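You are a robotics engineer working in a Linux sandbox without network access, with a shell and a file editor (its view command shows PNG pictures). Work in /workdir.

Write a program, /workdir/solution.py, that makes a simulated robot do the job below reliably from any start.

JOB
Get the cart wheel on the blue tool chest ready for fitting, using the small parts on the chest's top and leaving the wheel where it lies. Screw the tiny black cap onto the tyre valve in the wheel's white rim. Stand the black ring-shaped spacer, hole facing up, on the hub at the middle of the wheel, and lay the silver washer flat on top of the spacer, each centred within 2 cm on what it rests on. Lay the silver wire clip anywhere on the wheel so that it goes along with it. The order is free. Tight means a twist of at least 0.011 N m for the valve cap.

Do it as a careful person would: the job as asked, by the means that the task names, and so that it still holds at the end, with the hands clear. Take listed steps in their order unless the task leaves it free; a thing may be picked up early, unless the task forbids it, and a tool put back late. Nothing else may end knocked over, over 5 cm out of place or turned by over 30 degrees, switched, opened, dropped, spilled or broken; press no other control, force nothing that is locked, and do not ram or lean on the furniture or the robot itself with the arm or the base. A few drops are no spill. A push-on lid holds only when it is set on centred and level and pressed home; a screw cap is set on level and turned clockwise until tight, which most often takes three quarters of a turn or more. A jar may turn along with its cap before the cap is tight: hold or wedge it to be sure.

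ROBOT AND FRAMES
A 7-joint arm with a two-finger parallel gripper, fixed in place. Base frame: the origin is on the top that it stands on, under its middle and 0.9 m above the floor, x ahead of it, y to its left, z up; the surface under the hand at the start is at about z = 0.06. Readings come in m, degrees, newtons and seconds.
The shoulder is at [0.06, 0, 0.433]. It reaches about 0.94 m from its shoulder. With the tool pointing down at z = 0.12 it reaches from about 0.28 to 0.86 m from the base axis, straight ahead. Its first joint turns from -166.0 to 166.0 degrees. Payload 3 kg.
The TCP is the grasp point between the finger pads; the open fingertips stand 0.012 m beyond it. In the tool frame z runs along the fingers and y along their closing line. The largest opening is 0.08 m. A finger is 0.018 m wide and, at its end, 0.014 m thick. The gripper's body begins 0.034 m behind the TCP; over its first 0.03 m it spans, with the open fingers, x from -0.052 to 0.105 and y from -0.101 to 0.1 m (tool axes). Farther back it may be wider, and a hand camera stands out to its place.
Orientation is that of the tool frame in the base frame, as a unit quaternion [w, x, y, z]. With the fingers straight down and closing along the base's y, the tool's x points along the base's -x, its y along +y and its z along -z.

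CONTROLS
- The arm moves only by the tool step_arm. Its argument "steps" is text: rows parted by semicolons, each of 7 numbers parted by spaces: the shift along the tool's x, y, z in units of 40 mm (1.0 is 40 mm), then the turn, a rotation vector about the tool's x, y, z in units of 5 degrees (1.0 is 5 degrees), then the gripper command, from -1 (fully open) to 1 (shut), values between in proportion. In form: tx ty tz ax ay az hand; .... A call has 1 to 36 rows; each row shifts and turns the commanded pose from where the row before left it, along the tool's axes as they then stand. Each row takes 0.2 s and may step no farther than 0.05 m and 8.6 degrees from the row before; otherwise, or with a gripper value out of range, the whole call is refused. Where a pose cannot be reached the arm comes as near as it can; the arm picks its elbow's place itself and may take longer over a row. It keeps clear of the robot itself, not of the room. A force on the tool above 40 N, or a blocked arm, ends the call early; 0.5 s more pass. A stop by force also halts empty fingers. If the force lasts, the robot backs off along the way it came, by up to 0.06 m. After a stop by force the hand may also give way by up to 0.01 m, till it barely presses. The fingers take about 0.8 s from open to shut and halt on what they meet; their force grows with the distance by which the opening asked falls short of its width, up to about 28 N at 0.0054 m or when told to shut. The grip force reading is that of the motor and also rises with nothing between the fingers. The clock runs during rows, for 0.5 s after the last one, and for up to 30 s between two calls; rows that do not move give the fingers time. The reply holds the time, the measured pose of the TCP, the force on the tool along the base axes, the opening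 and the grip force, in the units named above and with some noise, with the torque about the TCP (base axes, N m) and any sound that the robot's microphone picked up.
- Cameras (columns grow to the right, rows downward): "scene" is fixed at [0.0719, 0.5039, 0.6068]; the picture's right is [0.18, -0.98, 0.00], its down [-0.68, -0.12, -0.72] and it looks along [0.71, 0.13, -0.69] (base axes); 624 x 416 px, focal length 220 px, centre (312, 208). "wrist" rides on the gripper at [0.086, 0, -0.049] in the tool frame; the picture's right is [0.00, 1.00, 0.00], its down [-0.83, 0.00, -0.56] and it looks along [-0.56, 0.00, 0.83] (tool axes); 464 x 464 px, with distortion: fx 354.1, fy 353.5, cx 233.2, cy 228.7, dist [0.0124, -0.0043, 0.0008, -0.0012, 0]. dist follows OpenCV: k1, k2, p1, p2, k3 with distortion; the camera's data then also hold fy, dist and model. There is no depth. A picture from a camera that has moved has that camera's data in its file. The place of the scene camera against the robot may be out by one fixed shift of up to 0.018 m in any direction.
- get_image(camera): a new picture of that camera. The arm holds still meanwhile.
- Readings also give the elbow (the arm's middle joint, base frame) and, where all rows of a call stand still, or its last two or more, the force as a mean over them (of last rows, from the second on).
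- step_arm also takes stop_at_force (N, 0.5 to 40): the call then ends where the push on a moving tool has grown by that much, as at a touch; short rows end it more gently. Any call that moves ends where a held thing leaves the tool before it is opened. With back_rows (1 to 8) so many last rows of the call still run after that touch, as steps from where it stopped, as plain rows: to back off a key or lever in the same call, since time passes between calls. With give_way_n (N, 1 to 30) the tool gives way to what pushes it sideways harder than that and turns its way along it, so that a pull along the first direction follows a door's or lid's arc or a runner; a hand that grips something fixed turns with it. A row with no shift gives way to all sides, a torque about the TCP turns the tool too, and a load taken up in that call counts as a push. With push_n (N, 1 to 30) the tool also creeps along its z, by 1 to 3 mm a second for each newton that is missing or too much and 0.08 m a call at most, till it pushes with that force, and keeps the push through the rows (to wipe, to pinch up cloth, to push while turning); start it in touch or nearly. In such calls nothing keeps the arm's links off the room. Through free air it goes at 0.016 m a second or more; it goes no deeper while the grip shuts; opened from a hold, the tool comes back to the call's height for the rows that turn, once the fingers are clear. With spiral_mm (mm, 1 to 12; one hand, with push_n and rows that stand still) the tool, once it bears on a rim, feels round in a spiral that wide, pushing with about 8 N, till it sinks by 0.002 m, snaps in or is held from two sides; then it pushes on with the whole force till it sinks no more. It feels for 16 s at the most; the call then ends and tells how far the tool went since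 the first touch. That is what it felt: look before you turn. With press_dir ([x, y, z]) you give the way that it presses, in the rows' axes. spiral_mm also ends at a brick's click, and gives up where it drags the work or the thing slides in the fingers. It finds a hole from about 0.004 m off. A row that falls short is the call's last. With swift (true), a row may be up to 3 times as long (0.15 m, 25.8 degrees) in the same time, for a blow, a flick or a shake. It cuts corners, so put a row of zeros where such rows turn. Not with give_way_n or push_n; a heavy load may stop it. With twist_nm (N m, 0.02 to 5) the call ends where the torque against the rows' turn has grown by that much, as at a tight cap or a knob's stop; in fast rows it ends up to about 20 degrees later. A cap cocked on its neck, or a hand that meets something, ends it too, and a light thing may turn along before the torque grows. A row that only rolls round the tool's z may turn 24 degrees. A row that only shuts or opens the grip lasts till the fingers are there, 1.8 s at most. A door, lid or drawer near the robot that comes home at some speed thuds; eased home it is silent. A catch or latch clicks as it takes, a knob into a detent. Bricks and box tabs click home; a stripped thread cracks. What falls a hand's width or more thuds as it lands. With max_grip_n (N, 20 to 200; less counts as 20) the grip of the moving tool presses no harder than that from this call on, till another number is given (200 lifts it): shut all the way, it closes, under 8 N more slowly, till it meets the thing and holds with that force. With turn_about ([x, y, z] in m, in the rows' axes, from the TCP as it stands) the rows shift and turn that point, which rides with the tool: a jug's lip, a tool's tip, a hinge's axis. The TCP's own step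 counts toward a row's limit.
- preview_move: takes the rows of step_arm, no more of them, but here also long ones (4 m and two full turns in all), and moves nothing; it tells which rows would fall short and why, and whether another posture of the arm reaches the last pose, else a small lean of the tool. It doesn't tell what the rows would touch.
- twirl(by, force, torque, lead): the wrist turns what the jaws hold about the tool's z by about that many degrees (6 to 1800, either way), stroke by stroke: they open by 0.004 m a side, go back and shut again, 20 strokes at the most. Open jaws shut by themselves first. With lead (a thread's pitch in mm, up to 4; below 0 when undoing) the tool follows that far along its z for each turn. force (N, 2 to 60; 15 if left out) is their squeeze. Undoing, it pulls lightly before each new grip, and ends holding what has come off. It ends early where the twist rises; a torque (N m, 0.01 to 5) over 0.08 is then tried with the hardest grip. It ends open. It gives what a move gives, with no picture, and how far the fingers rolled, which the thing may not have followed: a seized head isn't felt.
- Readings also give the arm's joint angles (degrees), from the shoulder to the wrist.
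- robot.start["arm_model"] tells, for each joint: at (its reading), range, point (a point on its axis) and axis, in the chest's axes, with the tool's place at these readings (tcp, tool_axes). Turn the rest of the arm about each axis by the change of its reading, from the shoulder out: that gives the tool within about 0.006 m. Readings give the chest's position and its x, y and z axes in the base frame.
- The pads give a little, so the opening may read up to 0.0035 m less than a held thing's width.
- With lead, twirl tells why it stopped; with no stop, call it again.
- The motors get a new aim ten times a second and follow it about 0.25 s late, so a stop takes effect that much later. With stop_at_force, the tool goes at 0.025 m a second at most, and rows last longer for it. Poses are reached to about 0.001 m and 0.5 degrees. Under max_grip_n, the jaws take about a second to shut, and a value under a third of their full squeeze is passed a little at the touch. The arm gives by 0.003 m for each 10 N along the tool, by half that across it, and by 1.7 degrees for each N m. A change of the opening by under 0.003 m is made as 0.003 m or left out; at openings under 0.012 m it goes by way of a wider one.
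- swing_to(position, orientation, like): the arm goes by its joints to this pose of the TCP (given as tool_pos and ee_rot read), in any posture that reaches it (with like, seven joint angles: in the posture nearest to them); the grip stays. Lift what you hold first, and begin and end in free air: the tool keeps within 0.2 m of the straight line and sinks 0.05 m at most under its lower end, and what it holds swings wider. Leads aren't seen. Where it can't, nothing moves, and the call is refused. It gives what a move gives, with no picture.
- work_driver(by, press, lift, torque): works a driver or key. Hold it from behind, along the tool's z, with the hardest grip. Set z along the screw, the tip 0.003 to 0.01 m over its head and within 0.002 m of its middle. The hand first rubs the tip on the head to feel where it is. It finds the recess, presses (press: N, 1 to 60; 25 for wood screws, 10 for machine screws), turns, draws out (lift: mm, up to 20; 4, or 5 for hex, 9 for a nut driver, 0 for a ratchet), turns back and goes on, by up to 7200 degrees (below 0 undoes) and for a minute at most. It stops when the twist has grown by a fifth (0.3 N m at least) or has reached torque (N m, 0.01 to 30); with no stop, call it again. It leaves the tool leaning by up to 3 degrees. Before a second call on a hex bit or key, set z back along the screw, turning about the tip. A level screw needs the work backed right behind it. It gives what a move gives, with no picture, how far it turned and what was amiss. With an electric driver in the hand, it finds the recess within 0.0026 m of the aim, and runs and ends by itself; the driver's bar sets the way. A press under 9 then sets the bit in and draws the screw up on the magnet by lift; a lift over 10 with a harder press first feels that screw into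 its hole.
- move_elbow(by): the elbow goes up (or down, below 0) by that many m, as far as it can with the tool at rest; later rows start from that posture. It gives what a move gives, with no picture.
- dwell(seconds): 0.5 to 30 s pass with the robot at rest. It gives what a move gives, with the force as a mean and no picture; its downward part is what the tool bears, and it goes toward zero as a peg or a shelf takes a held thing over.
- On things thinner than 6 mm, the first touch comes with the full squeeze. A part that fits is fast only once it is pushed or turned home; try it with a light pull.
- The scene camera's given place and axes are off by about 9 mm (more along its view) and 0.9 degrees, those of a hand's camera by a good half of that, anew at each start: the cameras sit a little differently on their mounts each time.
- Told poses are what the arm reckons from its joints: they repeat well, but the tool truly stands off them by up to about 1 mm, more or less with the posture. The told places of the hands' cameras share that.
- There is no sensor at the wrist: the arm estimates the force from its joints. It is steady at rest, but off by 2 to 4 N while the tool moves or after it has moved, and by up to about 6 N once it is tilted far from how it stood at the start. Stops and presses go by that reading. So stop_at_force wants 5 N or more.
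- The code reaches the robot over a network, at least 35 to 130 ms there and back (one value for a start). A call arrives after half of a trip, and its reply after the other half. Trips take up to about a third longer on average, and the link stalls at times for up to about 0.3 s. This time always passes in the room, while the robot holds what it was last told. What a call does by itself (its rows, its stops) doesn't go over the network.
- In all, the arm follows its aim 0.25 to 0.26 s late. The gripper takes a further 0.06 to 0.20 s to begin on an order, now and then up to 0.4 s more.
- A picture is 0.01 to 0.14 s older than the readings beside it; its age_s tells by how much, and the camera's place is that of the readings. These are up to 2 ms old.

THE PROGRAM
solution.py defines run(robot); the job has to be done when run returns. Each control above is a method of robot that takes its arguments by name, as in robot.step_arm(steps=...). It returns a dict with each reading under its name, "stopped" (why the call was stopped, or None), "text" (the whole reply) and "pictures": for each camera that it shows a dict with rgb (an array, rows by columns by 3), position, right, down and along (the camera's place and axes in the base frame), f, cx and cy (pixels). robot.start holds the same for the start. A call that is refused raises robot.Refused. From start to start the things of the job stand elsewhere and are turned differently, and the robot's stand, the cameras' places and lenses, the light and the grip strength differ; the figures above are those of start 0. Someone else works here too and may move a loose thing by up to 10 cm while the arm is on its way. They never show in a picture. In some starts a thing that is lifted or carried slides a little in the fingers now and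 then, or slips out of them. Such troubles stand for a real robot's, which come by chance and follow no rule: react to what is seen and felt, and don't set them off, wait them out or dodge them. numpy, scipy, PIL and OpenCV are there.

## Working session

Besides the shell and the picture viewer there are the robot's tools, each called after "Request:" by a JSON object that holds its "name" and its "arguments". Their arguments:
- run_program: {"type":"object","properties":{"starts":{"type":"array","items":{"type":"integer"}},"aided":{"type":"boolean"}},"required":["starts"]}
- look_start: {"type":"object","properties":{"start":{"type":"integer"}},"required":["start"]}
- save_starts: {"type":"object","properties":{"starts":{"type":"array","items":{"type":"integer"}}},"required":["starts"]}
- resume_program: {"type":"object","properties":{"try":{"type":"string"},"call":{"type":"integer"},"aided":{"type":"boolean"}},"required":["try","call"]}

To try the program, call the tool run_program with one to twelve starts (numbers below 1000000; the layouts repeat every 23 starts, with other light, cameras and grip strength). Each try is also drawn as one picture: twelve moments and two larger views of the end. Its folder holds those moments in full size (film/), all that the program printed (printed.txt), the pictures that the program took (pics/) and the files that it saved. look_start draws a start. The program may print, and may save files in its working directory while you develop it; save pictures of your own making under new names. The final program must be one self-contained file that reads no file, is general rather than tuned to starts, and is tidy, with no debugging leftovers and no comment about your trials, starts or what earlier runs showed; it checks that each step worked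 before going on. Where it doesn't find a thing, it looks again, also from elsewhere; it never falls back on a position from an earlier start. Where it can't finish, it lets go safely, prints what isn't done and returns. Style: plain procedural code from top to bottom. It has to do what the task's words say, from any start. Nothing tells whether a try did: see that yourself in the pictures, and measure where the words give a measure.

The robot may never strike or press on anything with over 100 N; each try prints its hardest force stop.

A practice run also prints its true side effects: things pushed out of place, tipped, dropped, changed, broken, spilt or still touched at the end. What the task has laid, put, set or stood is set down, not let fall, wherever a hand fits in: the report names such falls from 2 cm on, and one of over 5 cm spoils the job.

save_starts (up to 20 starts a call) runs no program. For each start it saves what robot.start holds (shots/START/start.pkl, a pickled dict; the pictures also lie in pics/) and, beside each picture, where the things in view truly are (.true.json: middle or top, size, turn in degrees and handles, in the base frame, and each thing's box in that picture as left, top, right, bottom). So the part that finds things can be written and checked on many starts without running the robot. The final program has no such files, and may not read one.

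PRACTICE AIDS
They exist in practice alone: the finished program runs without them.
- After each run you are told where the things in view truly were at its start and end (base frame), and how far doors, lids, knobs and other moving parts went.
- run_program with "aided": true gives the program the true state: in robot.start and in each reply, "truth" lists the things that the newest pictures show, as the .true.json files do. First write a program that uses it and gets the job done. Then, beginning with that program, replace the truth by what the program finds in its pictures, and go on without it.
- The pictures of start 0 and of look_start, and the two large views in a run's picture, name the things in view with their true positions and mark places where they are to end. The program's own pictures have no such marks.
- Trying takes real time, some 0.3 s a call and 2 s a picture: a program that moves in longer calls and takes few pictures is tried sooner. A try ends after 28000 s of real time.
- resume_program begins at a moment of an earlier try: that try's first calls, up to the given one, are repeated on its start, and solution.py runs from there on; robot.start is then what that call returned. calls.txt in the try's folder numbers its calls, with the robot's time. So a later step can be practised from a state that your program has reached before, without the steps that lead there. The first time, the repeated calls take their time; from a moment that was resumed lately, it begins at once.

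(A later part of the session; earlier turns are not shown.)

```bash
cd /workdir && cat dev/p4_plan.py
```

```text
# ---------------------------------------------------------------- room for the hand

@functools.lru_cache(maxsize=64)
def hand_points(opening):
    """Points on and between the fingers, and on the gripper's body, its camera and the wrist, in the tool's axes."""
    fingers = [(x, side * y, z) for side in (-1, 1) for z, inner, outer in FINGER for x in np.linspace(-PAD, PAD, 5)
               for y in np.linspace((opening / 2 + inner) * (z < TIP), opening / 2 + outer, 8 if z == TIP else 4)]
    palm = itertools.product(np.linspace(-0.032, 0.032, 5), np.linspace(-0.102, 0.102, 15), (-0.034, -0.064))
    spine = [(x, y, z) for y in np.linspace(-0.03, 0.03, 5) for x, z in (
        (-0.052, -0.085), (-0.052, -0.064), (-0.052, -0.044), (-0.042, -0.044), (0.046, -0.05), (0.06, -0.05),
        (0.075, -0.034), (0.09, -0.045), (0.105, -0.056), (0.105, -0.08))]
    return np.array(fingers), np.vstack([list(palm), spine, ring(-0.1 * UP, 0.055, 12), ring(-0.16 * UP, 0.115, 24)])


def skyline(s, points, margin, kind):
    """The height of whatever stands within a margin of these points, the part of this kind apart."""
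    radial = gap(points, s['wheel'])
    heights = [s['top'] + np.interp(radial + aside, *WHEEL_SHAPE) - abs(aside) for aside in (-margin, 0.0, margin)]
    heights.append(s['top'] + LIP_H * (inside_lip(s['chest'], points) < margin))
    posts = [(valve_tip(s)[None], VALVE_R, valve_tip(s)[2] + 0.008 * s['capped'] * (kind != 'cap'))]
    posts += [(*outline(part), part['pos'][2] + stature(part)) for part in s['parts'].values() if part['kind'] != kind]
    for centres, radius, top in posts:
        heights.append(np.where(gap(points[:, None], centres).min(axis=1) < radius + margin, top, -np.inf))
    return np.max(heights, axis=0)


def lift_needed(s, pose, points, margin, kind):
    """How much higher the hand has to be for these points of it to clear what stands around."""
    points = on_hand(pose, points)
    return np.max(skyline(s, points, margin, kind) - points[:, 2])


def forearm_room(s, pose):
    """How far the forearm, which bulges to one side of the wrist, stays from the wheel and a stack on its hub."""
    wrist = wrist_centre(pose)
    axes = np.array([SHOULDER - wrist, np.cross(attitude(*pose[3:])[:, 2], SHOULDER - wrist)])
    axes /= np.linalg.norm(axes, axis=1, keepdims=True)
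    points = wrist + np.array(list(itertools.product((0.0, 0.06, 0.12), (0.0, 0.05)))) @ axes
    radii, heights = np.c_[WHEEL_SHAPE, (RADIUS['washer'], HUB_H + HEIGHT['spacer'])]
    return np.hypot(gap(points, s['wheel'])[:, None] - radii, points[:, 2:] - s['top'] - heights).min() - FOREARM_R


def fits(s, pose, opening, margin, kind):
    """Whether the hand can come down to this pose from above."""
    turn = pose[3] - azimuth(pose)
    if not TURNS[0] <= turn <= TURNS[1] or pose[4] * heading(turn)[0] > np.interp(gap(pose, SHOULDER), *LEAN_OUT):
        return False
    if min(reach_left(pose), reach_left(pose + HOVER * RISE)) < 0.002 + margin / 2 or forearm_room(s, pose) < margin:
        return False
    if any(np.all(np.abs(pose - blocked) < [0.004, 0.004, 0.004, 8, 3]) for blocked in s['blocked']):
        return False
    fingers, body = hand_points(opening)
    return (lift_needed(s, pose, fingers, margin, kind) < 0.0005
            and lift_needed(s, pose, body, margin, kind) < -0.004)


def yaws_along(angle, place):
    """The yaws within the last joint's range that point along a line, either way."""
    return [yaw for yaw in angle % 180 + np.arange(-360, 361, 180) if TURNS[0] <= yaw - azimuth(place) <= TURNS[1]]


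def grip_point(part, tilt, lift):
    """Where a part's middle is, in the tool's axes, with the pads centred on it and their lowest corner this high."""
    axes = attitude(0.0, tilt)
    pad = np.array(list(itertools.product(np.linspace(-PAD, PAD, 19), [0.0], np.linspace(-0.01, TIP, 24)))) @ axes.T
    foot = pad[:, 2].min() - lift
    touch = stature(part) / 2 + 0.001 if part['stance'] == 'lying' else stature(part)
    return axes.T @ at_height(pad[pad[:, 2] - foot < max(touch, lift + 0.001)].mean(axis=0), foot + stature(part) / 2)


def plan_grasp(s, part, liked_turn=180):
    """The most upright grasp that reaches a part and leaves room round the hand, or None."""
    kind, away = part['kind'], azimuth(part['pos'])
    across, along = 2 * RADIUS[kind], 0.049 if kind == 'clip' else HEIGHT[kind]
    round_about = away + np.arange(TURNS[0], TURNS[1], 10)
    ways = [(yaw, across, 0) for yaw in round_about]
    if kind == 'clip' or part['stance'] == 'lying':
        ways = [(yaw, width, cost) for turn, width, cost in ((0, across, 0), (90, along, 30))
                for yaw in yaws_along(part['angle'] + turn, part['pos'])]
        ways += [(yaw, abs(heading(yaw - part['angle'])[:2]) @ [across, along], 60) for yaw in round_about]
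    lifts = [0.0] if kind in FLAT or part['stance'] == 'lying' else [0.002, 0.45 * HEIGHT[kind]]
    most = 0.012 if (kind, part['stance']) == ('spacer', 'lying') else 0.008
    options = itertools.product(ways, TILTS, lifts, (0.0, -0.005, 0.005, -most, most), ROOMS)

    def cost(option):
        (yaw, _, way_cost), tilt, lift, shift, (_, _, room_cost) = option
        off_centre = 8e5 * shift ** 2 + 1000 * abs(shift * tilt) * (kind == 'washer')
        return abs(tilt) + 0.03 * abs(yaw - away - liked_turn) + way_cost + 1000 * lift + off_centre + room_cost
    points = {(tilt, lift): grip_point(part, tilt, lift) for tilt in TILTS for lift in lifts}
    for (yaw, width, _), tilt, lift, shift, (play, margin, _) in sorted(options, key=cost):
        point = points[tilt, lift] + shift * attitude(0.0, tilt)[0]
        pose = pose_for(point, middle(part), yaw, tilt)
        if fits(s, pose, width + 2 * play, margin, kind):
            return {'part': part, 'pose': pose, 'point': point, 'width': width, 'opening': width + 2 * play,
                    'grounded': lift == 0.0, 'swing': 0}
    return None


def turning_grasps(s, part, margin=0.003):
    """Slanting grasps, each with the swing of the hand that then tips the part over by a quarter turn.

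    The angle of a cap that the hand has laid on its side points to its closed end, which has to go up.
    """
    kind, lying = part['kind'], part['stance'] == 'lying'
    yaws = yaws_along(part['angle'], part['pos']) if lying else azimuth(part['pos']) + np.arange(-100, 201, 15)
    depth, width = (0.004 if kind == 'spacer' else 0.0012), 2 * RADIUS[kind]
    for tilt, end in SWINGS[:-2] if lying else SWINGS:
        sine, cosine = np.sin(np.radians(tilt)), np.cos(np.radians(tilt))
        aside = np.sign(sine) * max(PAD - (stature(part) / 2 - depth * cosine) / abs(sine), 0.0)
        point = np.array([aside, 0.0, TIP - depth])
        for yaw in yaws:
            pose = pose_for(point, middle(part), yaw, tilt)
            wrong_way = part.get('laid') and end * heading(yaw) @ heading(part['angle']) < 0
            if not wrong_way and fits(s, pose, width + 0.01, margin, kind):
                yield {'part': part, 'pose': pose, 'point': point, 'width': width, 'opening': width + 0.01,
                       'grounded': aside != 0.0, 'swing': end - tilt}
                break


def free_place(s, grasp):
    """A clear place on the mat for a held part: how it will rest there, and the hand's pose that sets it down.

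    A part that has yet to be tipped over gets a place and a heading that allow it. None if there is no place.
    """
    part, (yaw, tilt), swing = grasp['part'], grasp['pose'][3:], grasp['swing']
    if swing:
        laid = part['stance'] == 'inverted'
        part = dict(part, stance='lying' if laid else 'upright', laid=laid, angle=yaw + 180 * (swing < 0))
    places = level_grid(at_height(s['chest'], s['top']), 0.4, 0.02).reshape(-1, 3)
    places = places[(gap(places, SHOULDER) > 0.36) & (gap(places, SHOULDER) < 0.78)]
    for room in (0.06, 0.04, 0.025):
        clear = places[skyline(s, places, room, part['kind']) < s['top'] + 0.001]
        for turn, place in sorted(itertools.product(range(-300, 301, 20), clear),
                                  key=lambda option: abs(option[0]) + 1000 * gap(option[1], part['pos'])):
            moved = dict(part, pos=place, angle=part['angle'] + turn)
            pose = pose_for(grasp['point'], middle(moved), yaw + turn, tilt + swing)
            if fits(s, pose + 0.004 * RISE, grasp['opening'], room / 6, part['kind']) and (
                    part['stance'] == 'upright' or any(turning_grasps(s, moved, room / 5))):
                return moved, pose
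    return None


# ---------------------------------------------------------------- handling

def holding(s):
    if not s['held']:
        return False
    return 2 * RADIUS[s['held']['part']['kind']] - 0.006 < s['reading']['gripper_width'] < s['held']['width'] + 0.002


def check_hold(s):
    if not holding(s):
        raise Failed('it is not in the fingers')


def come_down(s, pose, short):
    """Come down from above to `short` metres over a pose, unless something is in the way."""
    travel(s, pose + HOVER * RISE)
    goal = pose + short * RISE
    if all(move(s, goal, step=0.005, stop_at_force=8) and hand_pose(s)[2] > goal[2] + 0.002 for _ in range(2)):
        s['blocked'].append(pose)
        raise Failed('the hand met something on its way down')


def feel_ground(s, pose):
    """Sink till the hand stands still and stays behind its aim; returns the pose at which the fingertips touch."""
    for depth in (0.0, 0.0015, 0.003, 0.0045):
        before = hand_pose(s)[2] - pose[2]
        go(s, pose - depth * RISE, step=0.002)
        above = hand_pose(s)[2] - pose[2]
        print('feel', depth, round(above, 4), s['reading']['ft_force'][2])  # DEBUG
        if above + depth > 0.0012 and before - above < 0.0007:
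            break
    return pose + above * RISE


def grip(s, grasp):
    """Come down round a part and close the fingers on it."""
    pose, flat = grasp['pose'], grasp['part']['kind'] in FLAT
    s['opening'], grasp['part']['seen'] = grasp['opening'], None
    come_down(s, pose, 0.003 * grasp['grounded'])
    if grasp['grounded']:
        go(s, feel_ground(s, pose))
    set_opening(s, 0.0, max_grip_n=200 if flat else 20)
    s['held'] = grasp
    note(s, 'gripped')  # DEBUG
    check_hold(s)
    if not flat:
        set_opening(s, 0.0, max_grip_n=200)


def slide(s, part, direction):
    """Draw a flat part over the mat under the shut fingertips; False if there is no room to."""
    along = np.r_[heading(direction), 0.0, 0.0]
    centres, radius = outline(part)
    spot = centres[(centres @ along[:3]).argmax()] + max(radius - 0.004, 0.0) * along[:3] + stature(part) * UP
    spot += max(TYRE_R + 0.005 - gap(spot, s['wheel']), 0.0) * along[:3]
    for length, slant, yaw in itertools.product((0.08, 0.05, 0.025), range(24, 44, 3), yaws_along(direction, spot)):
        tilt = -slant * np.sign(heading(yaw) @ along[:3])
        pose = pose_for(np.array([np.sign(tilt) * PAD, 0.0, TIP]), spot, yaw, tilt)
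        way = pose + np.linspace(0.015, length, 5)[:, None] * along
        if reach_left(pose) > 0.002 and all(fits(s, step, 0.004, 0.002, part['kind']) for step in way):
            print('slide', pose, length)  # DEBUG
            s['opening'], part['seen'] = 0.0, None
            # The fingers come down short of the spot, which may lie under the tyre's bulge.
            come_down(s, way[0], 0.003)
            move(s, pose + 0.003 * RISE, step=0.003, stop_at_force=6)
            pose = feel_ground(s, at_height(hand_pose(s), pose[2])) - 0.001 * RISE
            move(s, pose, pose + length * along, step=0.006)
            note(s, 'drawn')  # DEBUG
            part['pos'] = part['pos'] + length * along[:3]
            back_off(s)
            return True
    return False


def carry(s, pose):
    """Take the held part to just above a pose, going no higher than the things on the way ask for."""
    grasp, start = s['held'], hand_pose(s)
    part = grasp['part']
    centres, radius = outline(part)
    load = np.vstack([ring(centre + z * UP, radius, 8) for centre in centres for z in (0.0, stature(part))])
    points = np.vstack([*hand_points(grasp['width']), (load - grasp['pose'][:3]) @ attitude(*grasp['pose'][3:])])
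    count = int(max(gap(start, pose) / 0.03, np.linalg.norm((pose - start)[3:]) / 7) + 1)
    way = np.array([within_reach(p, 0.002) for p in np.linspace(start, pose, 3 * count + 1)])
    lifts = [max(lift_needed(s, p, points, 0.008, part['kind']), -forearm_room(s, p)) for p in way]
    heights = maximum_filter1d(way[:, 2] + lifts + 0.008, 5)
    for i, j in itertools.combinations(range(len(way)), 2):
        heights[i:j + 1] = np.maximum(heights[i:j + 1], np.linspace(heights[i], heights[j], j - i + 1))
    way[:, 2] = heights
    go(s, *way[::3], step=0.045)
    check_hold(s)


def lower(s, pose, beyond):
    """Go down to where the held part should touch, gently at the end."""
    stopped = hand_pose(s)[2] > pose[2] + 0.007 and move(s, pose + 0.004 * RISE, step=0.005, stop_at_force=7)
    stopped = stopped or move(s, pose - beyond * RISE, step=0.0015, stop_at_force=5)
    note(s, 'touch %.4f' % (hand_pose(s)[2] - pose[2]))  # DEBUG
    check_hold(s)
    if not stopped or hand_pose(s)[2] > pose[2] + 0.012:
        raise Failed('it did not come to rest where it should')


def back_off(s):
    """Raise the hand clear of what it has just touched."""
    pose = within_reach(hand_pose(s) + 0.03 * RISE, 0.001)
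    if all(move(s, pose, step=0.01) for _ in range(3)):
        raise Failed('the hand is stuck')


def let_go(s):
    set_opening(s, s['reading']['gripper_width'] + 0.009)
    s['held'] = None
    back_off(s)


def set_aside(s, moved, pose):
    """Set the held part down on the mat, as free_place has planned it."""
    carry(s, pose)
    lower(s, pose, 0.006)
    let_go(s)
    s['parts'][moved['kind']] = dict(moved, seen=None)


def free_hand(s):
    """After a failure: set down what the hand still holds, and bring it into free air."""
    s['aim'] = None
    place = holding(s) and free_place(s, dict(s['held'], swing=0))
    if place:
        with contextlib.suppress(Failed):
            set_aside(s, *place)
    if holding(s):
        move(s, at_height(hand_pose(s), s['top']), step=0.005, stop_at_force=6)
    with contextlib.suppress(Failed):
        let_go(s)
    straighten(s)
```

```bash
cd /workdir && cat dev/p5_job.py
```

```text
# ---------------------------------------------------------------- finding and taking a part

def survey(s, slant, places):
    """Views of places on the chest, given in its own axes; each is taken when it is asked for."""
    centre, along, across = at_height(s['chest'], s['top']), heading(s['chest'][2]), heading(s['chest'][2] + 90)
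    return (look_at(s, centre + x * along + y * across, *slant, 0.28) for x, y in places)


def examine(s, wanted, place):
    """Look at a place from four sides; returns the loose part that best explains what is there, with its score."""
    s['opening'], views = 0.08, []
    for turn in (180, 90, 0, -90):
        pose = within_reach(pose_for(CAMERA_AT + 0.17 * CAMERA_ALONG, place, azimuth(place) + turn, -5), 0.015)
        travel(s, pose + max(lift_needed(s, pose, np.vstack(hand_points(0.08)), 0.02, None) + 0.03, 0.0) * RISE)
        views.append(without_parts(look(s) if on_wheel(s, place) else mat_only(s, look(s))[0], s['parts'].values()))
    kinds, levels = set(RADIUS) - s['done'], [0.0]
    if on_wheel(s, place):
        radial = np.minimum(gap(place, s['wheel']) + np.array([-0.012, 0.0, 0.012]), 0.14)
        kinds, levels = [wanted], np.unique(np.interp(radial, *WHEEL_SHAPE).round(3))
    fitted = [match_edges(views, [trial for z in levels for trial in stances(kind, at_height(place, s['top'] + z))],
                          SEARCH[kind]) for kind in kinds]
    part = max(fitted, key=lambda fit: fit['score'] + 0.1 * (fit['kind'] == wanted))
    if on_wheel(s, place) and gap(part['pos'], s['wheel']) > CREST_R:
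        part['score'] -= 0.12   # The knobs of the tread look a little like parts.
    if part['kind'] == 'cap' and part['stance'] == 'upright' and hollow_on_top(views, part):
        part['stance'] = 'inverted'
    print('examined', (1000 * (place - s['top'] * UP)).round(), [(f['kind'], round(f['score'], 2)) for f in fitted], part['kind'], part['stance'], (1000 * (middle(part) - 0.06 * UP)).round(1), part['angle'])  # DEBUG
    return dict(part, seen='close up')


def likely_places(s, kind, last):
    """Places where a missing part may be: near where it was last, on the wheel, anywhere on the chest."""
    if last and not on_wheel(s, last['pos']):
        s['opening'] = 0.08
        yield from oddities(s, look_at(s, last['pos'], 180, -10, 0.25), kind)
    yield from changes(s)
    for slant, places in SURVEYS:
        for view in survey(s, slant, places):
            yield from oddities(s, view, kind)


def locate(s, kind):
    """A part as it is known, searched for if it has not been seen since it was last handled."""
    if kind in s['parts'] and s['parts'][kind]['seen']:
        return s['parts'][kind]
    last, sights = s['parts'].pop(kind, None), []
    for place in likely_places(s, kind, last):
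        if all(gap(place, part['pos']) > 0.01 for part in sights):
            sights.append(examine(s, kind, place))
            if sights[-1]['score'] > 0.3:
                s['parts'][sights[-1]['kind']] = sights[-1]
                if kind in s['parts']:
                    break
    sights = [part for part in sights if part['kind'] == kind and part['score'] > 0.17]
    if not sights:
        raise Lost('it was not found')
    part = s['parts'][kind] = max(sights, key=lambda sight: sight['score'])
    if last and last.get('laid') and part['stance'] == 'lying' and gap(part['pos'], last['pos']) < 0.03:
        part.update(laid=True, angle=part['angle'] + 180 * (heading(part['angle']) @ heading(last['angle']) < 0))
    return part


def shift(s, part):
    """Move a part to a clear place on the mat, tipping it over where that helps; False if there is no room to."""
    turning = [] if part['stance'] == 'upright' else turning_grasps(s, part)
    for grasp in itertools.chain(turning, [plan_grasp(s, part)]):
        place = grasp and free_place(s, grasp)
        if place:
            print('shift', part['kind'], grasp['pose'], grasp['swing'], grasp['point'], grasp['width'], '->', place[1])  # DEBUG
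            s['done'].discard(part['kind'])
            grip(s, grasp)
            set_aside(s, *place)
            return True
    return False


def make_room(s, part):
    """Move away the part that keeps the hand from this one, and then this one."""
    for other in list(s['parts'].values()):
        without = dict(s, parts={kind: known for kind, known in s['parts'].items() if known is not other})
        if other is not part and plan_grasp(without, part) and shift(s, other) and shift(s, part):
            raise Failed('another part had to be moved first')
    part['seen'] = None
    raise Lost('there is no room to grip it')


def take(s, kind):
    """Get a part into the fingers, upright and from the mat."""
    for _ in range(8):
        part = locate(s, kind)
        on_mat = not on_wheel(s, part['pos'])
        if kind in FLAT and on_mat:
            # A steep hand pinches a flat part badly, so it is first drawn to where the hand can stand upright.
            if gap(part['pos'], s['wheel']) < TYRE_R + 0.025 and slide(s, part, bearing(part['pos'] - s['wheel'])):
                continue
            if gap(part['pos'], SHOULDER) > 0.835 and slide(s, part, azimuth(part['pos']) + 180):
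                continue
        grasp = part['stance'] == 'upright' and on_mat and plan_grasp(s, part)
        if not grasp:
            if not shift(s, part):
                make_room(s, part)
            continue
        if part['seen'] == 'close up':
            return grip(s, grasp)
        s['opening'], part['seen'] = grasp['opening'], None
        travel(s, grasp['pose'] + HOVER * RISE)
        found = parts_on_mat(s, look(s), set(RADIUS) - s['done'])
        s['parts'].update(found)
        fresh = kind in found and plan_grasp(s, found[kind], grasp['pose'][3] - azimuth(grasp['pose']))
        if fresh and gap(fresh['pose'], grasp['pose']) < 0.012:
            return grip(s, fresh)
    raise Failed('it could not be picked up')


# ---------------------------------------------------------------- the job

def wheel_in_place(s, views):
    """Whether the white rim's edge runs where it was measured."""
    edge = [ring(np.zeros(3), RIM_R + aside, 96) for aside in (-0.002, 0.002)]
    held = np.concatenate([contrasts(view, edge, s['wheel'] + RIM_H * UP, 0.25) for view in views])
    print('wheel check', np.sum(held > 0.5), np.sum(held != 0))  # DEBUG
    return np.sum(held > 0.5) >= 0.6 * np.sum(held != 0)


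def review(s):
    """Look the wheel over from four sides and note which parts are in their places."""
    s['opening'] = 0.08
    for _ in range(2):
        s['views'] = [look_at(s, s['wheel'] + HUB_H * UP, turn, -5, 0.22) for turn in (180, 90, 0, -90)]
        if wheel_in_place(s, s['views']):
            break
        measure_wheel(s)
        s['before'] = None
    hub = s['wheel'] + HUB_H * UP
    spacer = match_edges(s['views'], stances('spacer', hub)[:1], 0.015)
    washer = match_edges(s['views'], stances('washer', hub + HEIGHT['spacer'] * UP), 0.015)
    stacked = washer['score'] > max(spacer['score'], 0.35)
    s['capped'] = not brass_shows(s, s['views'])
    placed = {'cap'} if s['capped'] and s['tight'] else set()
    for part, there in ((spacer, stacked or spacer['score'] > 0.35), (washer, stacked)):
        if there:
            s['parts'][part['kind']] = dict(part, seen=None)
            placed.add(part['kind'])
    if 'clip' in s['done']:
        placed.add('clip')
    if placed - s['done'] or not s['before']:
        s['before'] = s['views']
    s['done'] = placed
    print('review', placed, s['capped'], 'spacer %.2f' % spacer['score'], spacer['pos'] - hub, 'washer %.2f' % washer['score'], washer['pos'] - hub)  # DEBUG


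def bring_to_wheel(s, places):
    """Rest the held part at the first of these (point, yaw) that the hand fits at."""
    grasp = s['held']
    for point, yaw in places:
        pose = pose_for(grasp['point'], middle(dict(grasp['part'], pos=point)), yaw, grasp['pose'][4])
        if fits(s, pose + 0.003 * RISE, grasp['width'], 0.001, grasp['part']['kind']):
            carry(s, pose)
            if not wheel_in_place(s, [look(s)]):
                raise Failed('the wheel has moved')
            return lower(s, pose, 0.008)
    raise Failed('there is no room for the hand at the wheel')


def any_yaw(s, point):
    """The point with all yaws, those nearest to the present one first."""
    return [(point, s['held']['pose'][3] + turn) for turn in sorted(range(-180, 181, 15), key=abs)]


def seat_cap(s):
    """Feel round with the held cap till it sinks onto the valve."""
    start = hand_pose(s)
    for width in (2, 3, 3, 4, 6):
        down = list(tool_frame(s)[1].T @ -UP)
        felt = send_rows(s, [[0.0] * 6] * 10, push_n=5, spiral_mm=width, press_dir=down)['stopped']
        s['aim'] = None
        sunk = valve_tip(s)[2] - on_hand(hand_pose(s), s['held']['point'])[2] + HEIGHT['cap'] / 2
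        note(s, 'spiral %d %.4f %s' % (width, sunk, on_hand(hand_pose(s), s['held']['point']) - valve_tip(s)))  # DEBUG
        check_hold(s)
        if sunk > 0.01:
            break
        if sunk > 0.0025 or 'sank' in str(felt):
            return
        go(s, hand_pose(s) + 0.004 * RISE, start + 0.004 * RISE, step=0.002)
        lower(s, start, 0.008)
    raise Failed('it did not go onto the valve')


def screw_cap(s):
    """Seat the cap on the valve and turn it tight."""
    if s['capped']:
        grasp = plan_grasp(s, stances('cap', valve_tip(s))[0])
        if not grasp:
            raise Lost('there is no room to grip it')
        grip(s, grasp)
    else:
        take(s, 'cap')
        s['rolled'] = 0.0
        bring_to_wheel(s, any_yaw(s, valve_tip(s)))
    seat_cap(s)
    set_opening(s, 0.018)
    s['held'], stops = None, 0
    for _ in range(10):
        go(s, np.r_[valve_tip(s) + 0.0115 * UP, hand_pose(s)[3], 0.0], step=0.002)
        reading = command(s, 'twirl', by=360, force=10, torque=0.03, lead=0.8)
        s['aim'] = None
        s['rolled'] += reading['fingers rolled']
        note(s, 'twirl %s' % reading.get('fingers rolled'))  # DEBUG
        stops = stops + 1 if 'twist' in str(reading['stopped']) else 0
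        if stops > 1 and reading['fingers rolled'] < 60:
            break
    back_off(s)
    s['tight'] = stops > 1 and s['rolled'] > 270
    if not s['tight']:
        raise Failed('it did not screw down')
    s['parts'].pop('cap', None)


def stand_spacer(s):
    take(s, 'spacer')
    bring_to_wheel(s, any_yaw(s, s['wheel'] + HUB_H * UP))
    let_go(s)


def lay_washer(s):
    take(s, 'washer')
    bring_to_wheel(s, any_yaw(s, s['parts']['spacer']['pos'] + HEIGHT['spacer'] * UP))
    let_go(s)


def lay_clip(s):
    """Lay the clip along the tyre's crest, on the side that it comes from, unless it lies on the wheel already."""
    part = locate(s, 'clip')
    if not on_wheel(s, part['pos']) or (gap(part['pos'], s['wheel']) < RIM_R and plan_grasp(s, part)):
        take(s, 'clip')
        part, yaw = s['held']['part'], s['held']['pose'][3]
        sides = bearing(part['pos'] - s['wheel']) + np.array([0, 30, -30, 60, -60])
        bring_to_wheel(s, [(s['wheel'] + CREST_R * heading(side) + TYRE_H * UP, turned) for side in sides for turned in
                           sorted(yaws_along(side + 90 + yaw - part['angle'], s['wheel']), key=lambda y: abs(y - yaw))])
        place = on_hand(hand_pose(s), s['held']['point'])
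        let_go(s)
        if examine(s, 'clip', place)['score'] < 0.25:
            raise Failed('it is not seen where it was laid')
    s['done'].add('clip')


STEPS = {'cap': screw_cap, 'spacer': stand_spacer, 'washer': lay_washer, 'clip': lay_clip}


def survey_chest(s):
    """Find the wheel, the chest's edges and the small parts."""
    views = measure_wheel(s)
    s['chest'] = fit_chest(s, [s['scene']] + views)[0]
    views = list(survey(s, *SURVEYS[0]))
    s['chest'] = fit_chest(s, views, s['chest'])[0]
    sights = [part for view in views for part in parts_on_mat(s, view, RADIUS).values()]
    s['parts'] = {part['kind']: part for part in sorted(sights, key=lambda part: part['score'])}


def do_steps(s):
    """Work through the steps, looking at the wheel after each try at one."""
    tries_left = dict.fromkeys(STEPS, 12)
    while True:
        review(s)
        todo = [kind for kind in STEPS if kind not in s['done'] and tries_left[kind] > 0
                and (kind != 'washer' or 'spacer' in s['done'])]
        if not todo:
            return
        kind = todo[0]
        tries_left[kind] -= 1
        try:
            STEPS[kind](s)
        except (Failed, s['robot'].Refused) as failure:
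            note(s, 'FAILED %s %s' % (kind, failure))  # DEBUG
            s['trouble'][kind] = failure
            tries_left[kind] -= 4 * isinstance(failure, Lost)
            free_hand(s)


def run(robot):
    s = {'robot': robot, 'reading': robot.start, 'aim': None, 'opening': 0.08, 'mount': np.zeros(6),
         'top': NOMINAL_TOP, 'parts': {}, 'done': set(), 'trouble': {}, 'blocked': [], 'held': None,
         'before': None, 'capped': False, 'tight': False, 'rolled': 0.0}
    try:
        survey_chest(s)
        do_steps(s)
    except (Failed, robot.Refused) as failure:
        print('Stopped:', failure)
    for kind in STEPS:
        if kind not in s['done']:
            print('Not done: the %s is not in its place (%s).' % (kind, s['trouble'].get(kind, 'not tried')))
```

```bash
cd /workdir && cat dev/p2_wheel.py dev/p3_parts.py
```

```text
# ---------------------------------------------------------------- the wheel

def rim_candidates(view, top):
    """Places within reach where a white disc lies in a black ring: (contrast, centre), best first."""
    cell = 0.004
    grid = level_grid([0.2, 0.0, top + RIM_H + 0.005], 0.8, cell)
    image = cv2.GaussianBlur(tone_at(view, grid), (5, 5), 1.2)
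    steps = []
    for angle in range(0, 360, 22):
        shifted = [np.roll(image, -np.round(r / cell * heading(angle)[1::-1]).astype(int), (0, 1))
                   for r in (0.035, 0.066, 0.100, 0.125)]
        steps.append((shifted[0] + shifted[1]) / 2 - np.maximum(shifted[2], shifted[3]))
    steps = np.sort(np.nan_to_num(steps), axis=0)
    score = cv2.GaussianBlur(steps[2:9].mean(axis=0), (0, 0), 1.0)
    distance = gap(grid, SHOULDER)
    peaks = (score == cv2.dilate(score, np.ones((31, 31), np.uint8))) & (score > 0.25)
    peaks &= (distance > 0.25) & (distance < 0.75)
    found = [(float(c), at_height(p, top + RIM_H)) for c, p in zip(score[peaks], grid[peaks])]
    return sorted(found, key=lambda item: -item[0])


def fit_rim(view, guess):
    """The rim's centre in a view that shows most of it, or None."""
    near = [c for _, c in rim_candidates(view, guess[2] - RIM_H) if gap(c, guess) < 0.2]
    if not near:
        return None
    edge = (ring(np.zeros(3), RIM_R - 0.005, 48), ring(np.zeros(3), RIM_R + 0.005, 48))
    centre = best_shift(view, edge, near[0], 0.04, 0.003)[0]
    centre, share = fit_circle(view, centre, RIM_R, -1, (16, 8, 4))
    return centre if share > 0.5 else None


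def find_wheel(s):
    """Bring the hand camera over the wheel and return the rim's centre and that view."""
    views = [make_view(picture) for picture in s['robot'].start['pictures'].values()]
    s['scene'] = make_view(s['robot'].start['pictures']['scene'])
    post = at_height(hand_pose(s)[:3], 0.42)
    tried = []
    for turn in (0, -60, 60, 120, 180, None):
        found = [item for view in views for item in rim_candidates(view, NOMINAL_TOP)]
        found = [item for item in found if all(gap(item[1], place) > 0.08 for place in tried)]
        for contrast, place in sorted(found, key=lambda item: -item[0])[:2]:
            if contrast < 0.7 and turn is not None:
                break
            tried.append(place)
            for _ in range(2):
                view = look_at(s, place, 0, -25, 0.27)
                centre = fit_rim(view, place)
                if centre is None:
                    break
                if gap(centre, place) < 0.06:
                    return centre, view
                place = centre
        if turn is not None:
            travel(s, np.r_[post, azimuth(post) + turn, 5])
            s['scene'] = make_view(s['robot'].get_image(camera='scene')['pictures']['scene'])
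            views += [s['scene'], look(s)]
    raise Failed('the wheel was not found')


def adjust_mount(views, centre):
    """Solve for the camera's mounting error and the rim's centre from several views of the wheel."""
    unknown = np.r_[np.zeros(6), centre]
    circles = ((RIM_R, 0.0, -1, 120), (BORE_R, HUB_H - RIM_H, 1, 36))
    for span in (30, 12, 5, 3):
        edges = [(view, radius, rise, circle_edge(remount(view, unknown[:6]), unknown[6:] + rise * UP,
                                                  radius, sign, span, count))
                 for view in views for radius, rise, sign, count in circles[:1 if span > 12 else 2]]

        def misfit(u):
            return np.concatenate([u[:6] * [0.05, 0.05, 0.05, 0.02, 0.02, 0.02]] + [
                np.linalg.norm(on_level(remount(view, u[:6]), edge, u[8] + rise)[:, :2] - u[6:8], axis=1) - radius
                for view, radius, rise, edge in edges if len(edge)])
        fit = least_squares(misfit, unknown, loss='cauchy', f_scale=0.0001 * span, x_scale=0.001)
        unknown = fit.x
    return unknown[:6], unknown[6:], np.sum(np.abs(fit.fun) < 0.0007) / (156 * len(views))


def valve_bearing(views, wheel):
    """The direction from the hub to the valve's black stem, and how clearly it stands out."""
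    angles = np.arange(0, 360, 0.25)
    darkness = []
    for view in views:
        feet = ring(wheel, VALVE_OFFSET, len(angles))
        aside = np.cross(feet - view['origin'], UP)
        aside /= np.linalg.norm(aside, axis=1, keepdims=True)
        stem = feet[:, None] + np.array([0.056, 0.058, 0.060, 0.062])[:, None] * UP
        levels = [tone_at(view, stem + offset * aside[:, None]).mean(axis=1)
                  for offset in (-0.0060, -0.0028, 0.0, 0.0028, 0.0060)]
        contrast = np.minimum(levels[0], levels[4]) - np.max(levels[1:4], axis=0)
        darkness.append(np.nan_to_num(contrast).clip(0))
    score = gaussian_filter1d(np.mean(darkness, axis=0), 4, mode='wrap')
    return angles[score.argmax()], score.max()


def valve_tip(s):
    return s['wheel'] + VALVE_OFFSET * heading(s['valve_angle']) + VALVE_H * UP


def measure_wheel(s):
    """Find the wheel and its valve, and calibrate the hand camera on it."""
    for _ in range(3):
        centre, view = find_wheel(s)
        views = [look_at(s, centre, *pose) for pose in ((0, -34, 0.22), (-60, 0, 0.19), (0, 0, 0.18),
                                                        (90, 0, 0.19), (180, 0, 0.18), (180, -15, 0.25))]
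        mount, centre, share = adjust_mount(views, centre)
        wheel = centre - RIM_H * UP
        angle, contrast = valve_bearing([remount(view, mount) for view in views], wheel)
        if share > 0.6 and contrast > 0.3:
            s.update(mount=mount, wheel=wheel, top=wheel[2], valve_angle=angle)
            return [remount(view, mount) for view in views]
    raise Failed('the wheel could not be measured')


# ---------------------------------------------------------------- the chest

def blue_ridges(view, grid, cell):
    """How much bluer than its surroundings each point of the grid is."""
    blue = np.log((view['rgb'][..., 2] + 12) / (view['rgb'][..., 0] + 12))
    image = sample(cv2.GaussianBlur(blue, (0, 0), 0.8), project(view, grid))
    seen = np.isfinite(tone_at(view, grid))
    size = 2 * int(0.02 / cell) + 1
    ridge = cv2.morphologyEx(np.where(seen, image, 9.0), cv2.MORPH_TOPHAT, np.ones((size, size), np.uint8))
    return np.clip(ridge - 0.08, 0.0, 0.3) * seen, seen


def lip_points(chest, count=160):
    """Points along the middle of the chest's lip; chest is (x, y, heading)."""
    along = np.linspace(-1, 1, count // 4)
    one = np.ones_like(along)
    square = np.vstack([np.c_[along, one], np.c_[along, -one], np.c_[one, along], np.c_[-one, along]])
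    axes = np.array([heading(chest[2]), heading(chest[2] + 90)])[:, :2]
    return chest[:2] + square * (MAT_HALF + LIP_W / 2) @ axes


def on_chest(chest, points):
    """Points in the chest's own axes."""
    axes = np.array([heading(chest[2]), heading(chest[2] + 90)])[:, :2]
    return (np.asarray(points)[..., :2] - chest[:2]) @ axes.T


def inside_lip(chest, points):
    """How far inside the lip the points lie."""
    return np.min(MAT_HALF - np.abs(on_chest(chest, points)), axis=-1)


def fit_chest(s, views, guess=None):
    """Fit the rectangle of the blue lip around the wheel; returns (x, y, heading) and its support."""
    cell, half = (0.005 if guess is None else 0.002), 0.75
    grid = level_grid(s['wheel'] + 0.7 * LIP_H * UP, half, cell)
    maps = [blue_ridges(view, grid, cell) for view in views]
    ridge = sum(m[0] for m in maps) / np.maximum(sum(m[1].astype(np.float32) for m in maps), 1)
    if guess is None:
        stages = [(0.012, (0.27, 0.15), 0.01, 90, 3), (0.006, (0.02, 0.02), 0.004, 3, 1)]
        guess = np.r_[s['wheel'][:2], 0.0]
    else:
        stages = [(0.006, (0.048, 0.048), 0.006, 4, 1), (0.003, (0.006, 0.006), 0.001, 1, 0.2)]
    for blur, spans, step, swing, swing_step in stages:
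        smooth = cv2.GaussianBlur(ridge, (0, 0), blur / cell)
        shifts = np.stack(np.meshgrid(*[np.arange(-d, d + step / 2, step) for d in spans]), -1).reshape(-1, 2)
        options = []
        for angle in guess[2] + np.arange(-swing, swing + swing_step / 2, swing_step):
            centres = guess[:2] + shifts @ np.array([heading(angle), heading(angle + 90)])[:, :2]
            points = centres[:, None] + lip_points(np.array([0.0, 0.0, angle]))
            support = np.nan_to_num(sample(smooth, (points - grid[0, 0, :2]) / cell)).mean(axis=1)
            options.append((support.max(), np.r_[centres[support.argmax()], angle]))
        support, guess = max(options, key=lambda option: option[0])
    if on_chest(guess, s['wheel'])[0] > 0:
        guess[2] += 180.0
    return guess, support


# ---------------------------------------------------------------- upright parts on the mat

SPOT = {'cap': (13, 2, 8), 'spacer': (27, 5, 6), 'washer': (9, 8, 4), 'clip': (5, 8, 3)}   # cells, cells, count
SEARCH = {'cap': 0.012, 'spacer': 0.024, 'washer': 0.018, 'clip': 0.03}     # from a spot to a part's middle
LEAST_SCORE = {'cap': 0.52, 'spacer': 0.55, 'washer': 0.6, 'clip': 0.5}


def clip_wire(angle, flip, count=40):
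    """Points along the clip's wire and the level normals there."""
    lengths = np.r_[0, np.cumsum(np.linalg.norm(np.diff(CLIP_WIRE, axis=0), axis=1))]
    along = np.linspace(0.001, lengths[-1] - 0.001, count)
    wire = np.column_stack([np.interp(along, lengths, CLIP_WIRE[:, k]) for k in (0, 1)]) * [1, flip]
    wire = wire @ np.array([heading(angle), heading(angle + 90)])
    normal = np.cross(np.gradient(wire, axis=0), UP)
    return wire, normal / np.linalg.norm(normal, axis=1, keepdims=True)


def outline(part):
    """Level discs that cover a part: their centres and their radius."""
    if part['kind'] == 'clip':
        return part['pos'] + clip_wire(part['angle'], part['flip'], 20)[0], 0.002
    return part['pos'][None], np.hypot(RADIUS[part['kind']], HEIGHT[part['kind']] / 2 * (part['stance'] == 'lying'))


def stature(part):
    return 2 * RADIUS[part['kind']] if part['stance'] == 'lying' else HEIGHT[part['kind']]


def middle(part):
    return part['pos'] + stature(part) / 2 * UP


def part_pattern(view, part, blur):
    """Light and dark points on either side of a part's edges, `blur` metres from them."""
    kind = part['kind']
    radius, height = RADIUS[kind], HEIGHT[kind]
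    sight = view['origin'] - part['pos']
    around = np.arange(0, 360, 15)
    hole = (arc(HOLE_R + blur, height, around), arc(HOLE_R - blur, height, around))
    if kind == 'clip':
        wire, normal = clip_wire(part['angle'], part['flip'])
        wire = wire + height / 2 * UP
        pairs = [(wire, wire + side * (height / 2 + 1.3 * blur) * normal) for side in (-1, 1)]
    elif kind == 'washer':
        pairs = [hole, (arc(radius - blur, height, around), arc(radius + blur, height / 2, around))]
    else:
        # A black cylinder: its side is darker than both its top and the ground.
        near, far = bearing(sight) + np.linspace(-70, 70, 9), bearing(sight) + np.linspace(90, 270, 6)
        levels, flanks = np.repeat(np.linspace(0.05, 0.7, 5) * height, 2), bearing(sight) + np.tile([-90, 90], 5)
        flat = radius if kind == 'spacer' else radius - 0.00075
        pairs = [(arc(flat - blur, height, near), arc(radius + blur, height - 2 * (radius - flat), near))]
        if kind == 'spacer':
            pairs += [hole, (arc(radius + 0.008, 0.0, near), arc(HOLE_R - 1.5 * blur, height, near + 180))]
        else:
            pairs += [(arc(flat - blur, height, far), arc(flat + blur, height, far))]
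        if kind == 'cap' or np.hypot(*sight[:2]) > 0.3 * sight[2]:
            pairs += [(arc(radius + blur, levels, flanks), arc(radius - blur, levels, flanks)),
                      (arc(radius + 1.3 * blur, 0.0, near), arc(radius - 1.3 * blur, 0.0, near))]
    return tuple(np.vstack(points) for points in zip(*pairs))


def match_part(view, kind, place, half):
    """The best fit of a kind of part within `half` metres of a place on a level surface."""
    pixel = np.linalg.norm(view['origin'] - place) / view['lens'][0, 0]
    blur = max(1.6 * pixel, 0.0007)
    soft = dict(view, tone=cv2.GaussianBlur(view['tone'], (0, 0), max(0.0008 / pixel, 0.3)))
    part = {'kind': kind, 'pos': place, 'stance': 'upright', 'angle': 0.0, 'flip': 1}
    stages = [(soft, max(blur, 0.0015), half, 0.0015, range(0, 360, 9)),
              (view, blur, 0.0024, 0.0006, range(-6, 7, 3)), (view, blur, 0.0008, 0.0002, range(-2, 3))]
    for seen, offset, span, cell, turns in stages:
        trials = [part]
        if kind == 'clip':
            flips = (-1, 1) if seen is soft else (part['flip'],)
            trials = [dict(part, angle=part['angle'] + turn, flip=flip) for turn in turns for flip in flips]
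        fits = [best_shift(seen, part_pattern(view, trial, offset), part['pos'], span, cell, 0.6) for trial in trials]
        best = np.argmax([score for _, score in fits])
        part = dict(trials[best], pos=fits[best][0])
    held = np.sort(contrasts(view, part_pattern(view, part, blur), part['pos'], 0.25))
    score = held[:len(held) // 2].mean() if kind in FLAT else held.mean()
    if kind == 'cap':
        eye, turns = bearing(view['origin'] - place), np.linspace(-165, 165, 12)
        ground = arc(0.01, HEIGHT[kind] * (abs(turns) > 90), eye + turns)
        side = arc(RADIUS[kind], HEIGHT[kind] / 2, eye + turns / 4)
        score = min(score, np.percentile(contrasts(view, (ground, side), part['pos'], 0.15), 30))
    return dict(part, score=float(score), seen='from afar')


def peaks_on(grid, strength, least):
    """The places on a grid where a strength peaks above this least value, the strongest first."""
    peaks = (strength == cv2.dilate(strength, np.ones((15, 15), np.uint8))) & (strength > least)
    return grid[peaks][np.argsort(-strength[peaks])]


def spots(view, grid, kind):
    """The places on a level grid where something as small and as light or dark as this part shows."""
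    width, spread, count = SPOT[kind]
    tone = tone_at(view, grid)
    seen = np.isfinite(tone)
    image = np.where(seen, tone if kind in FLAT else -tone, 9.0)
    excess = cv2.morphologyEx(image, cv2.MORPH_TOPHAT, np.ones((width, width), np.uint8))
    strength = cv2.GaussianBlur(np.clip(excess - 0.1, 0.0, 0.5) * seen, (0, 0), spread)
    return peaks_on(grid, strength, 0.015)[:count]


def without_wheel(s, view):
    tyre = ((0.0, 0.135), (0.025, 0.168), (0.07, 0.168), (TYRE_H, 0.14))
    return blank(view, np.vstack([ring(s['wheel'] + z * UP, radius, 72) for z, radius in tyre]))


def without_parts(view, parts):
    for part in parts:
        centres, radius = outline(part)
        view = blank(view, np.vstack([ring(centre + z * UP, radius + 0.002, 16)
                                      for centre in centres for z in (0.0, stature(part))]))
    return view


def on_wheel(s, point):
    return point[2] > s['top'] + LIP_H


def mat_only(s, view):
    """The view with nothing left in it but the mat and what lies on it, and a grid over the mat."""
    view = without_wheel(s, view)
    rows, columns = np.indices(view['tone'].shape)
    for z in (0.0, LIP_H):
        ground = on_level(view, np.column_stack([columns.ravel(), rows.ravel()]), s['top'] + z)
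        view['tone'] = np.where(inside_lip(s['chest'], ground).reshape(rows.shape) > 0.002, view['tone'], np.nan)
    return view, level_grid(at_height(s['chest'], s['top']), 0.41, 0.0015)


def parts_on_mat(s, view, kinds):
    """The parts of these kinds that a view shows upright on the chest's mat."""
    view, grid = mat_only(s, view)
    found = {}
    for kind in (k for k in ('washer', 'spacer', 'clip', 'cap') if k in kinds):
        for place in spots(view, grid, kind):
            part = match_part(view, kind, place, SEARCH[kind])
            if part['score'] > found.get(kind, {'score': LEAST_SCORE[kind]})['score']:
                found[kind] = part
            if part['score'] > 0.9:
                break
        if kind in found:
            view = without_parts(view, [found[kind]])
    return found


# ---------------------------------------------------------------- parts that lie anyhow

def visible_edges(part, eye):
    """Points on the edges that a part shows to an eye, from its pos, and short stretches along them."""
    kind, centre = part['kind'], stature(part) / 2 * UP
    if kind == 'clip':
        wire, normal = clip_wire(part['angle'], part['flip'], 30)
        aside = normal * HEIGHT[kind] / 2
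        return centre + np.vstack([wire - aside, wire + aside]), np.cross(np.vstack([aside, aside]), UP)
    sight = eye - part['pos'] - centre
    axis = heading(part['angle']) if part['stance'] == 'lying' else UP
    end = axis * HEIGHT[kind] / 2 * (1 if axis @ sight > 0 else -1)
    side = np.cross(axis, sight) / (np.linalg.norm(np.cross(axis, sight)) + 1e-9)
    turns = np.radians(np.arange(7.5, 360, 15))[:, None]
    spokes = np.cos(turns) * side + np.sin(turns) * np.cross(side, axis)
    chords = np.cross(spokes, axis) * np.radians(15)
    edges = [(end + RADIUS[kind] * spokes, RADIUS[kind] * chords)]
    if kind != 'cap' and abs(axis @ sight) > 0.3 * np.linalg.norm(sight):
        edges.append((end + HOLE_R * spokes, HOLE_R * chords))
    facing = spokes @ sight > RADIUS[kind]
    if kind != 'washer' and facing.any():
        edges.append((RADIUS[kind] * spokes[facing] - end, RADIUS[kind] * chords[facing]))
        steps = np.linspace(-5 / 6, 5 / 6, 6)[:, None] * end
        edges += [(steps + way * RADIUS[kind] * side, np.tile(end / 3, (6, 1))) for way in (-1, 1)]
        if part['stance'] == 'lying':
            # The shine on its back runs along it.
            edges += [(steps + RADIUS[kind] * spoke, np.tile(end / 18, (6, 1))) for spoke in spokes[facing][1::2]]
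    points, stretches = (np.vstack(column) for column in zip(*edges))
    return centre + points, stretches


def grain(view):
    """The sharp edges in a view, as vectors at twice their angle, near 1 in length where they are clear."""
    level = np.sqrt(np.exp(view['tone']))
    slopes = np.dstack([cv2.Sobel(level, cv2.CV_32F, 0, 1), cv2.Sobel(level, cv2.CV_32F, 1, 0)])
    seen = np.isfinite(slopes).all(axis=2)
    slopes = np.nan_to_num(slopes)
    down, right = np.moveaxis(slopes - cv2.GaussianBlur(slopes, (0, 0), 3), 2, 0) * seen
    power = down ** 2 + right ** 2
    noise = 3 * np.median(power[seen]) if seen.any() else 1.0
    scale = power + noise + 0.1 * cv2.GaussianBlur(power, (0, 0), 6) + 1e-6
    return np.dstack([down ** 2 - right ** 2, -2 * down * right]) / scale[..., None]


def alignment(view, field, part, places):
    """How well a view's edges follow those of a part at these places, and the share of them that is in sight."""
    points, stretches = visible_edges(part, view['origin'])
    runs = (project(view, part['pos'] + points + stretches) - project(view, part['pos'] + points)) @ [1, 1j]
    length = np.abs(runs) + 1e-6
    wanted = runs ** 2 / length / length.sum()
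    pixels = project(view, places[:, None] + points)
    seen = cv2.remap(field, pixels, None, cv2.INTER_LINEAR)
    return (seen[..., 0] @ wanted.real + seen[..., 1] @ wanted.imag,
            np.isfinite(sample(view['tone'], pixels)) @ length / length.sum())


def stances(kind, place):
    """The ways that a part can rest at a place, the upright one first."""
    part = {'kind': kind, 'pos': place, 'stance': 'upright', 'angle': 0.0, 'flip': 1}
    if kind == 'clip':
        return [dict(part, angle=angle, flip=flip) for angle in range(0, 360, 10) for flip in (-1, 1)]
    return [part] + [dict(part, stance='lying', angle=angle) for angle in range(0, 180, 15) if kind != 'washer']


def match_edges(views, trials, half):
    """The one of these trial parts that best fits the edges in the views, moved by up to `half` metres."""
    fields = [grain(view) for view in views]
    pixels = [np.linalg.norm(view['origin'] - trials[0]['pos']) / view['lens'][0, 0] for view in views]
    for blur, span, cell, turn, keep in ((0.001, half, 0.0015, 5, 3), (0.0005, 0.0015, 0.0005, 2, 1),
                                         (0.0003, 0.0005, 0.00025, 0, 1)):
        soft = [cv2.GaussianBlur(field, (0, 0), max(blur / pixel, 0.5)) for field, pixel in zip(fields, pixels)]
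        fits = []
        for trial in trials:
            places = level_grid(trial['pos'], span, cell).reshape(-1, 3)
            total, sight = np.sum([alignment(view, field, trial, places) for view, field in zip(views, soft)], axis=0)
            score = total / np.maximum(sight, 1.5)
            fits.append(dict(trial, pos=places[score.argmax()], score=float(score.max())))
        fits = sorted(fits, key=lambda fit: -fit['score'])[:keep]
        trials = [dict(fit, angle=fit['angle'] + k * turn) for fit in fits for k in (-1, 0, 1)]
    return fits[0]


def hollow_on_top(views, cap):
    """Whether the middle of a standing cap's top is darker than its edge."""
    pattern = [ring(HEIGHT['cap'] * UP, radius, 16) for radius in (0.004, 0.0015)]
    held = np.concatenate([contrasts(view, pattern, cap['pos'], 0.3) for view in views])
    return held.sum() > 0.65 * np.count_nonzero(held)


def oddities(s, view, kind):
    """The places where a view shows something on the mat that is neither another part nor one straight edge."""
    view, grid = mat_only(s, view)
    field = cv2.GaussianBlur(grain(without_parts(view, s['parts'].values())), (0, 0), 1.5)
    pixels = project(view, grid + HEIGHT[kind] / 2 * UP)
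    edges = np.nan_to_num(np.dstack([sample(layer, pixels) for layer in cv2.split(field)]))
    size = np.linalg.norm(edges, axis=2)
    total, common = (cv2.GaussianBlur(image, (0, 0), SPOT[kind][1] + 1) for image in (size ** 2, edges * size[..., None]))
    return peaks_on(grid, total - 0.8 * np.linalg.norm(common, axis=2), 0.045)[:3]


def changes(s):
    """The places on the wheel that look different now from when a step was last found done."""
    grid = level_grid(s['wheel'], 0.16, 0.001)
    grid[..., 2] += np.interp(gap(grid, s['wheel']), *WHEEL_SHAPE)
    kernel, total, count = np.ones((3, 3), np.uint8), 0.0, 0.0
    for views in zip(s['before'], s['views']):
        before, now = (tone_at(view, grid + 0.003 * UP) for view in views)
        seen = cv2.erode(np.isfinite(before + now).astype(np.float32), kernel)
        before, now = np.nan_to_num(before), np.nan_to_num(now)
        now = now - cv2.GaussianBlur((now - before) * seen, (0, 0), 12) / (cv2.GaussianBlur(seen, (0, 0), 12) + 1e-6)
        change = np.maximum(now - cv2.dilate(before, kernel), cv2.erode(before, kernel) - now)
        total, count = total + np.clip(change - 0.03, 0.0, 0.2) * seen, count + seen
    strength = cv2.GaussianBlur(total / np.maximum(count, 1.0) * (gap(grid, s['wheel']) < 0.145), (0, 0), 5)
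    print('changes', [(p - s['wheel'], strength[(grid == p).all(axis=2)]) for p in peaks_on(grid, strength, 0.002)[:4]])  # DEBUG
    return peaks_on(grid, strength, 0.008)[:2]


def brass_shows(s, views):
    """Whether the valve's tip is yellower than the rim, as it is without its cap."""
    excess = []
    for view in views:
        yellow = np.log((view['rgb'][..., 0] + 20) / (view['rgb'][..., 2] + 20))
        side = bearing(view['origin'] - valve_tip(s)) + np.tile([-40, 0, 40], 3)
        tip = valve_tip(s) + arc(0.0037, np.repeat([-0.0045, -0.003, -0.0015], 3), side)
        rim = ring(s['wheel'] + 0.045 * UP, 0.04, 24)
        excess.append(np.mean(sample(yellow, project(view, tip))) - np.median(sample(yellow, project(view, rim))))
    return not np.nanmedian(excess) < 0.3
```

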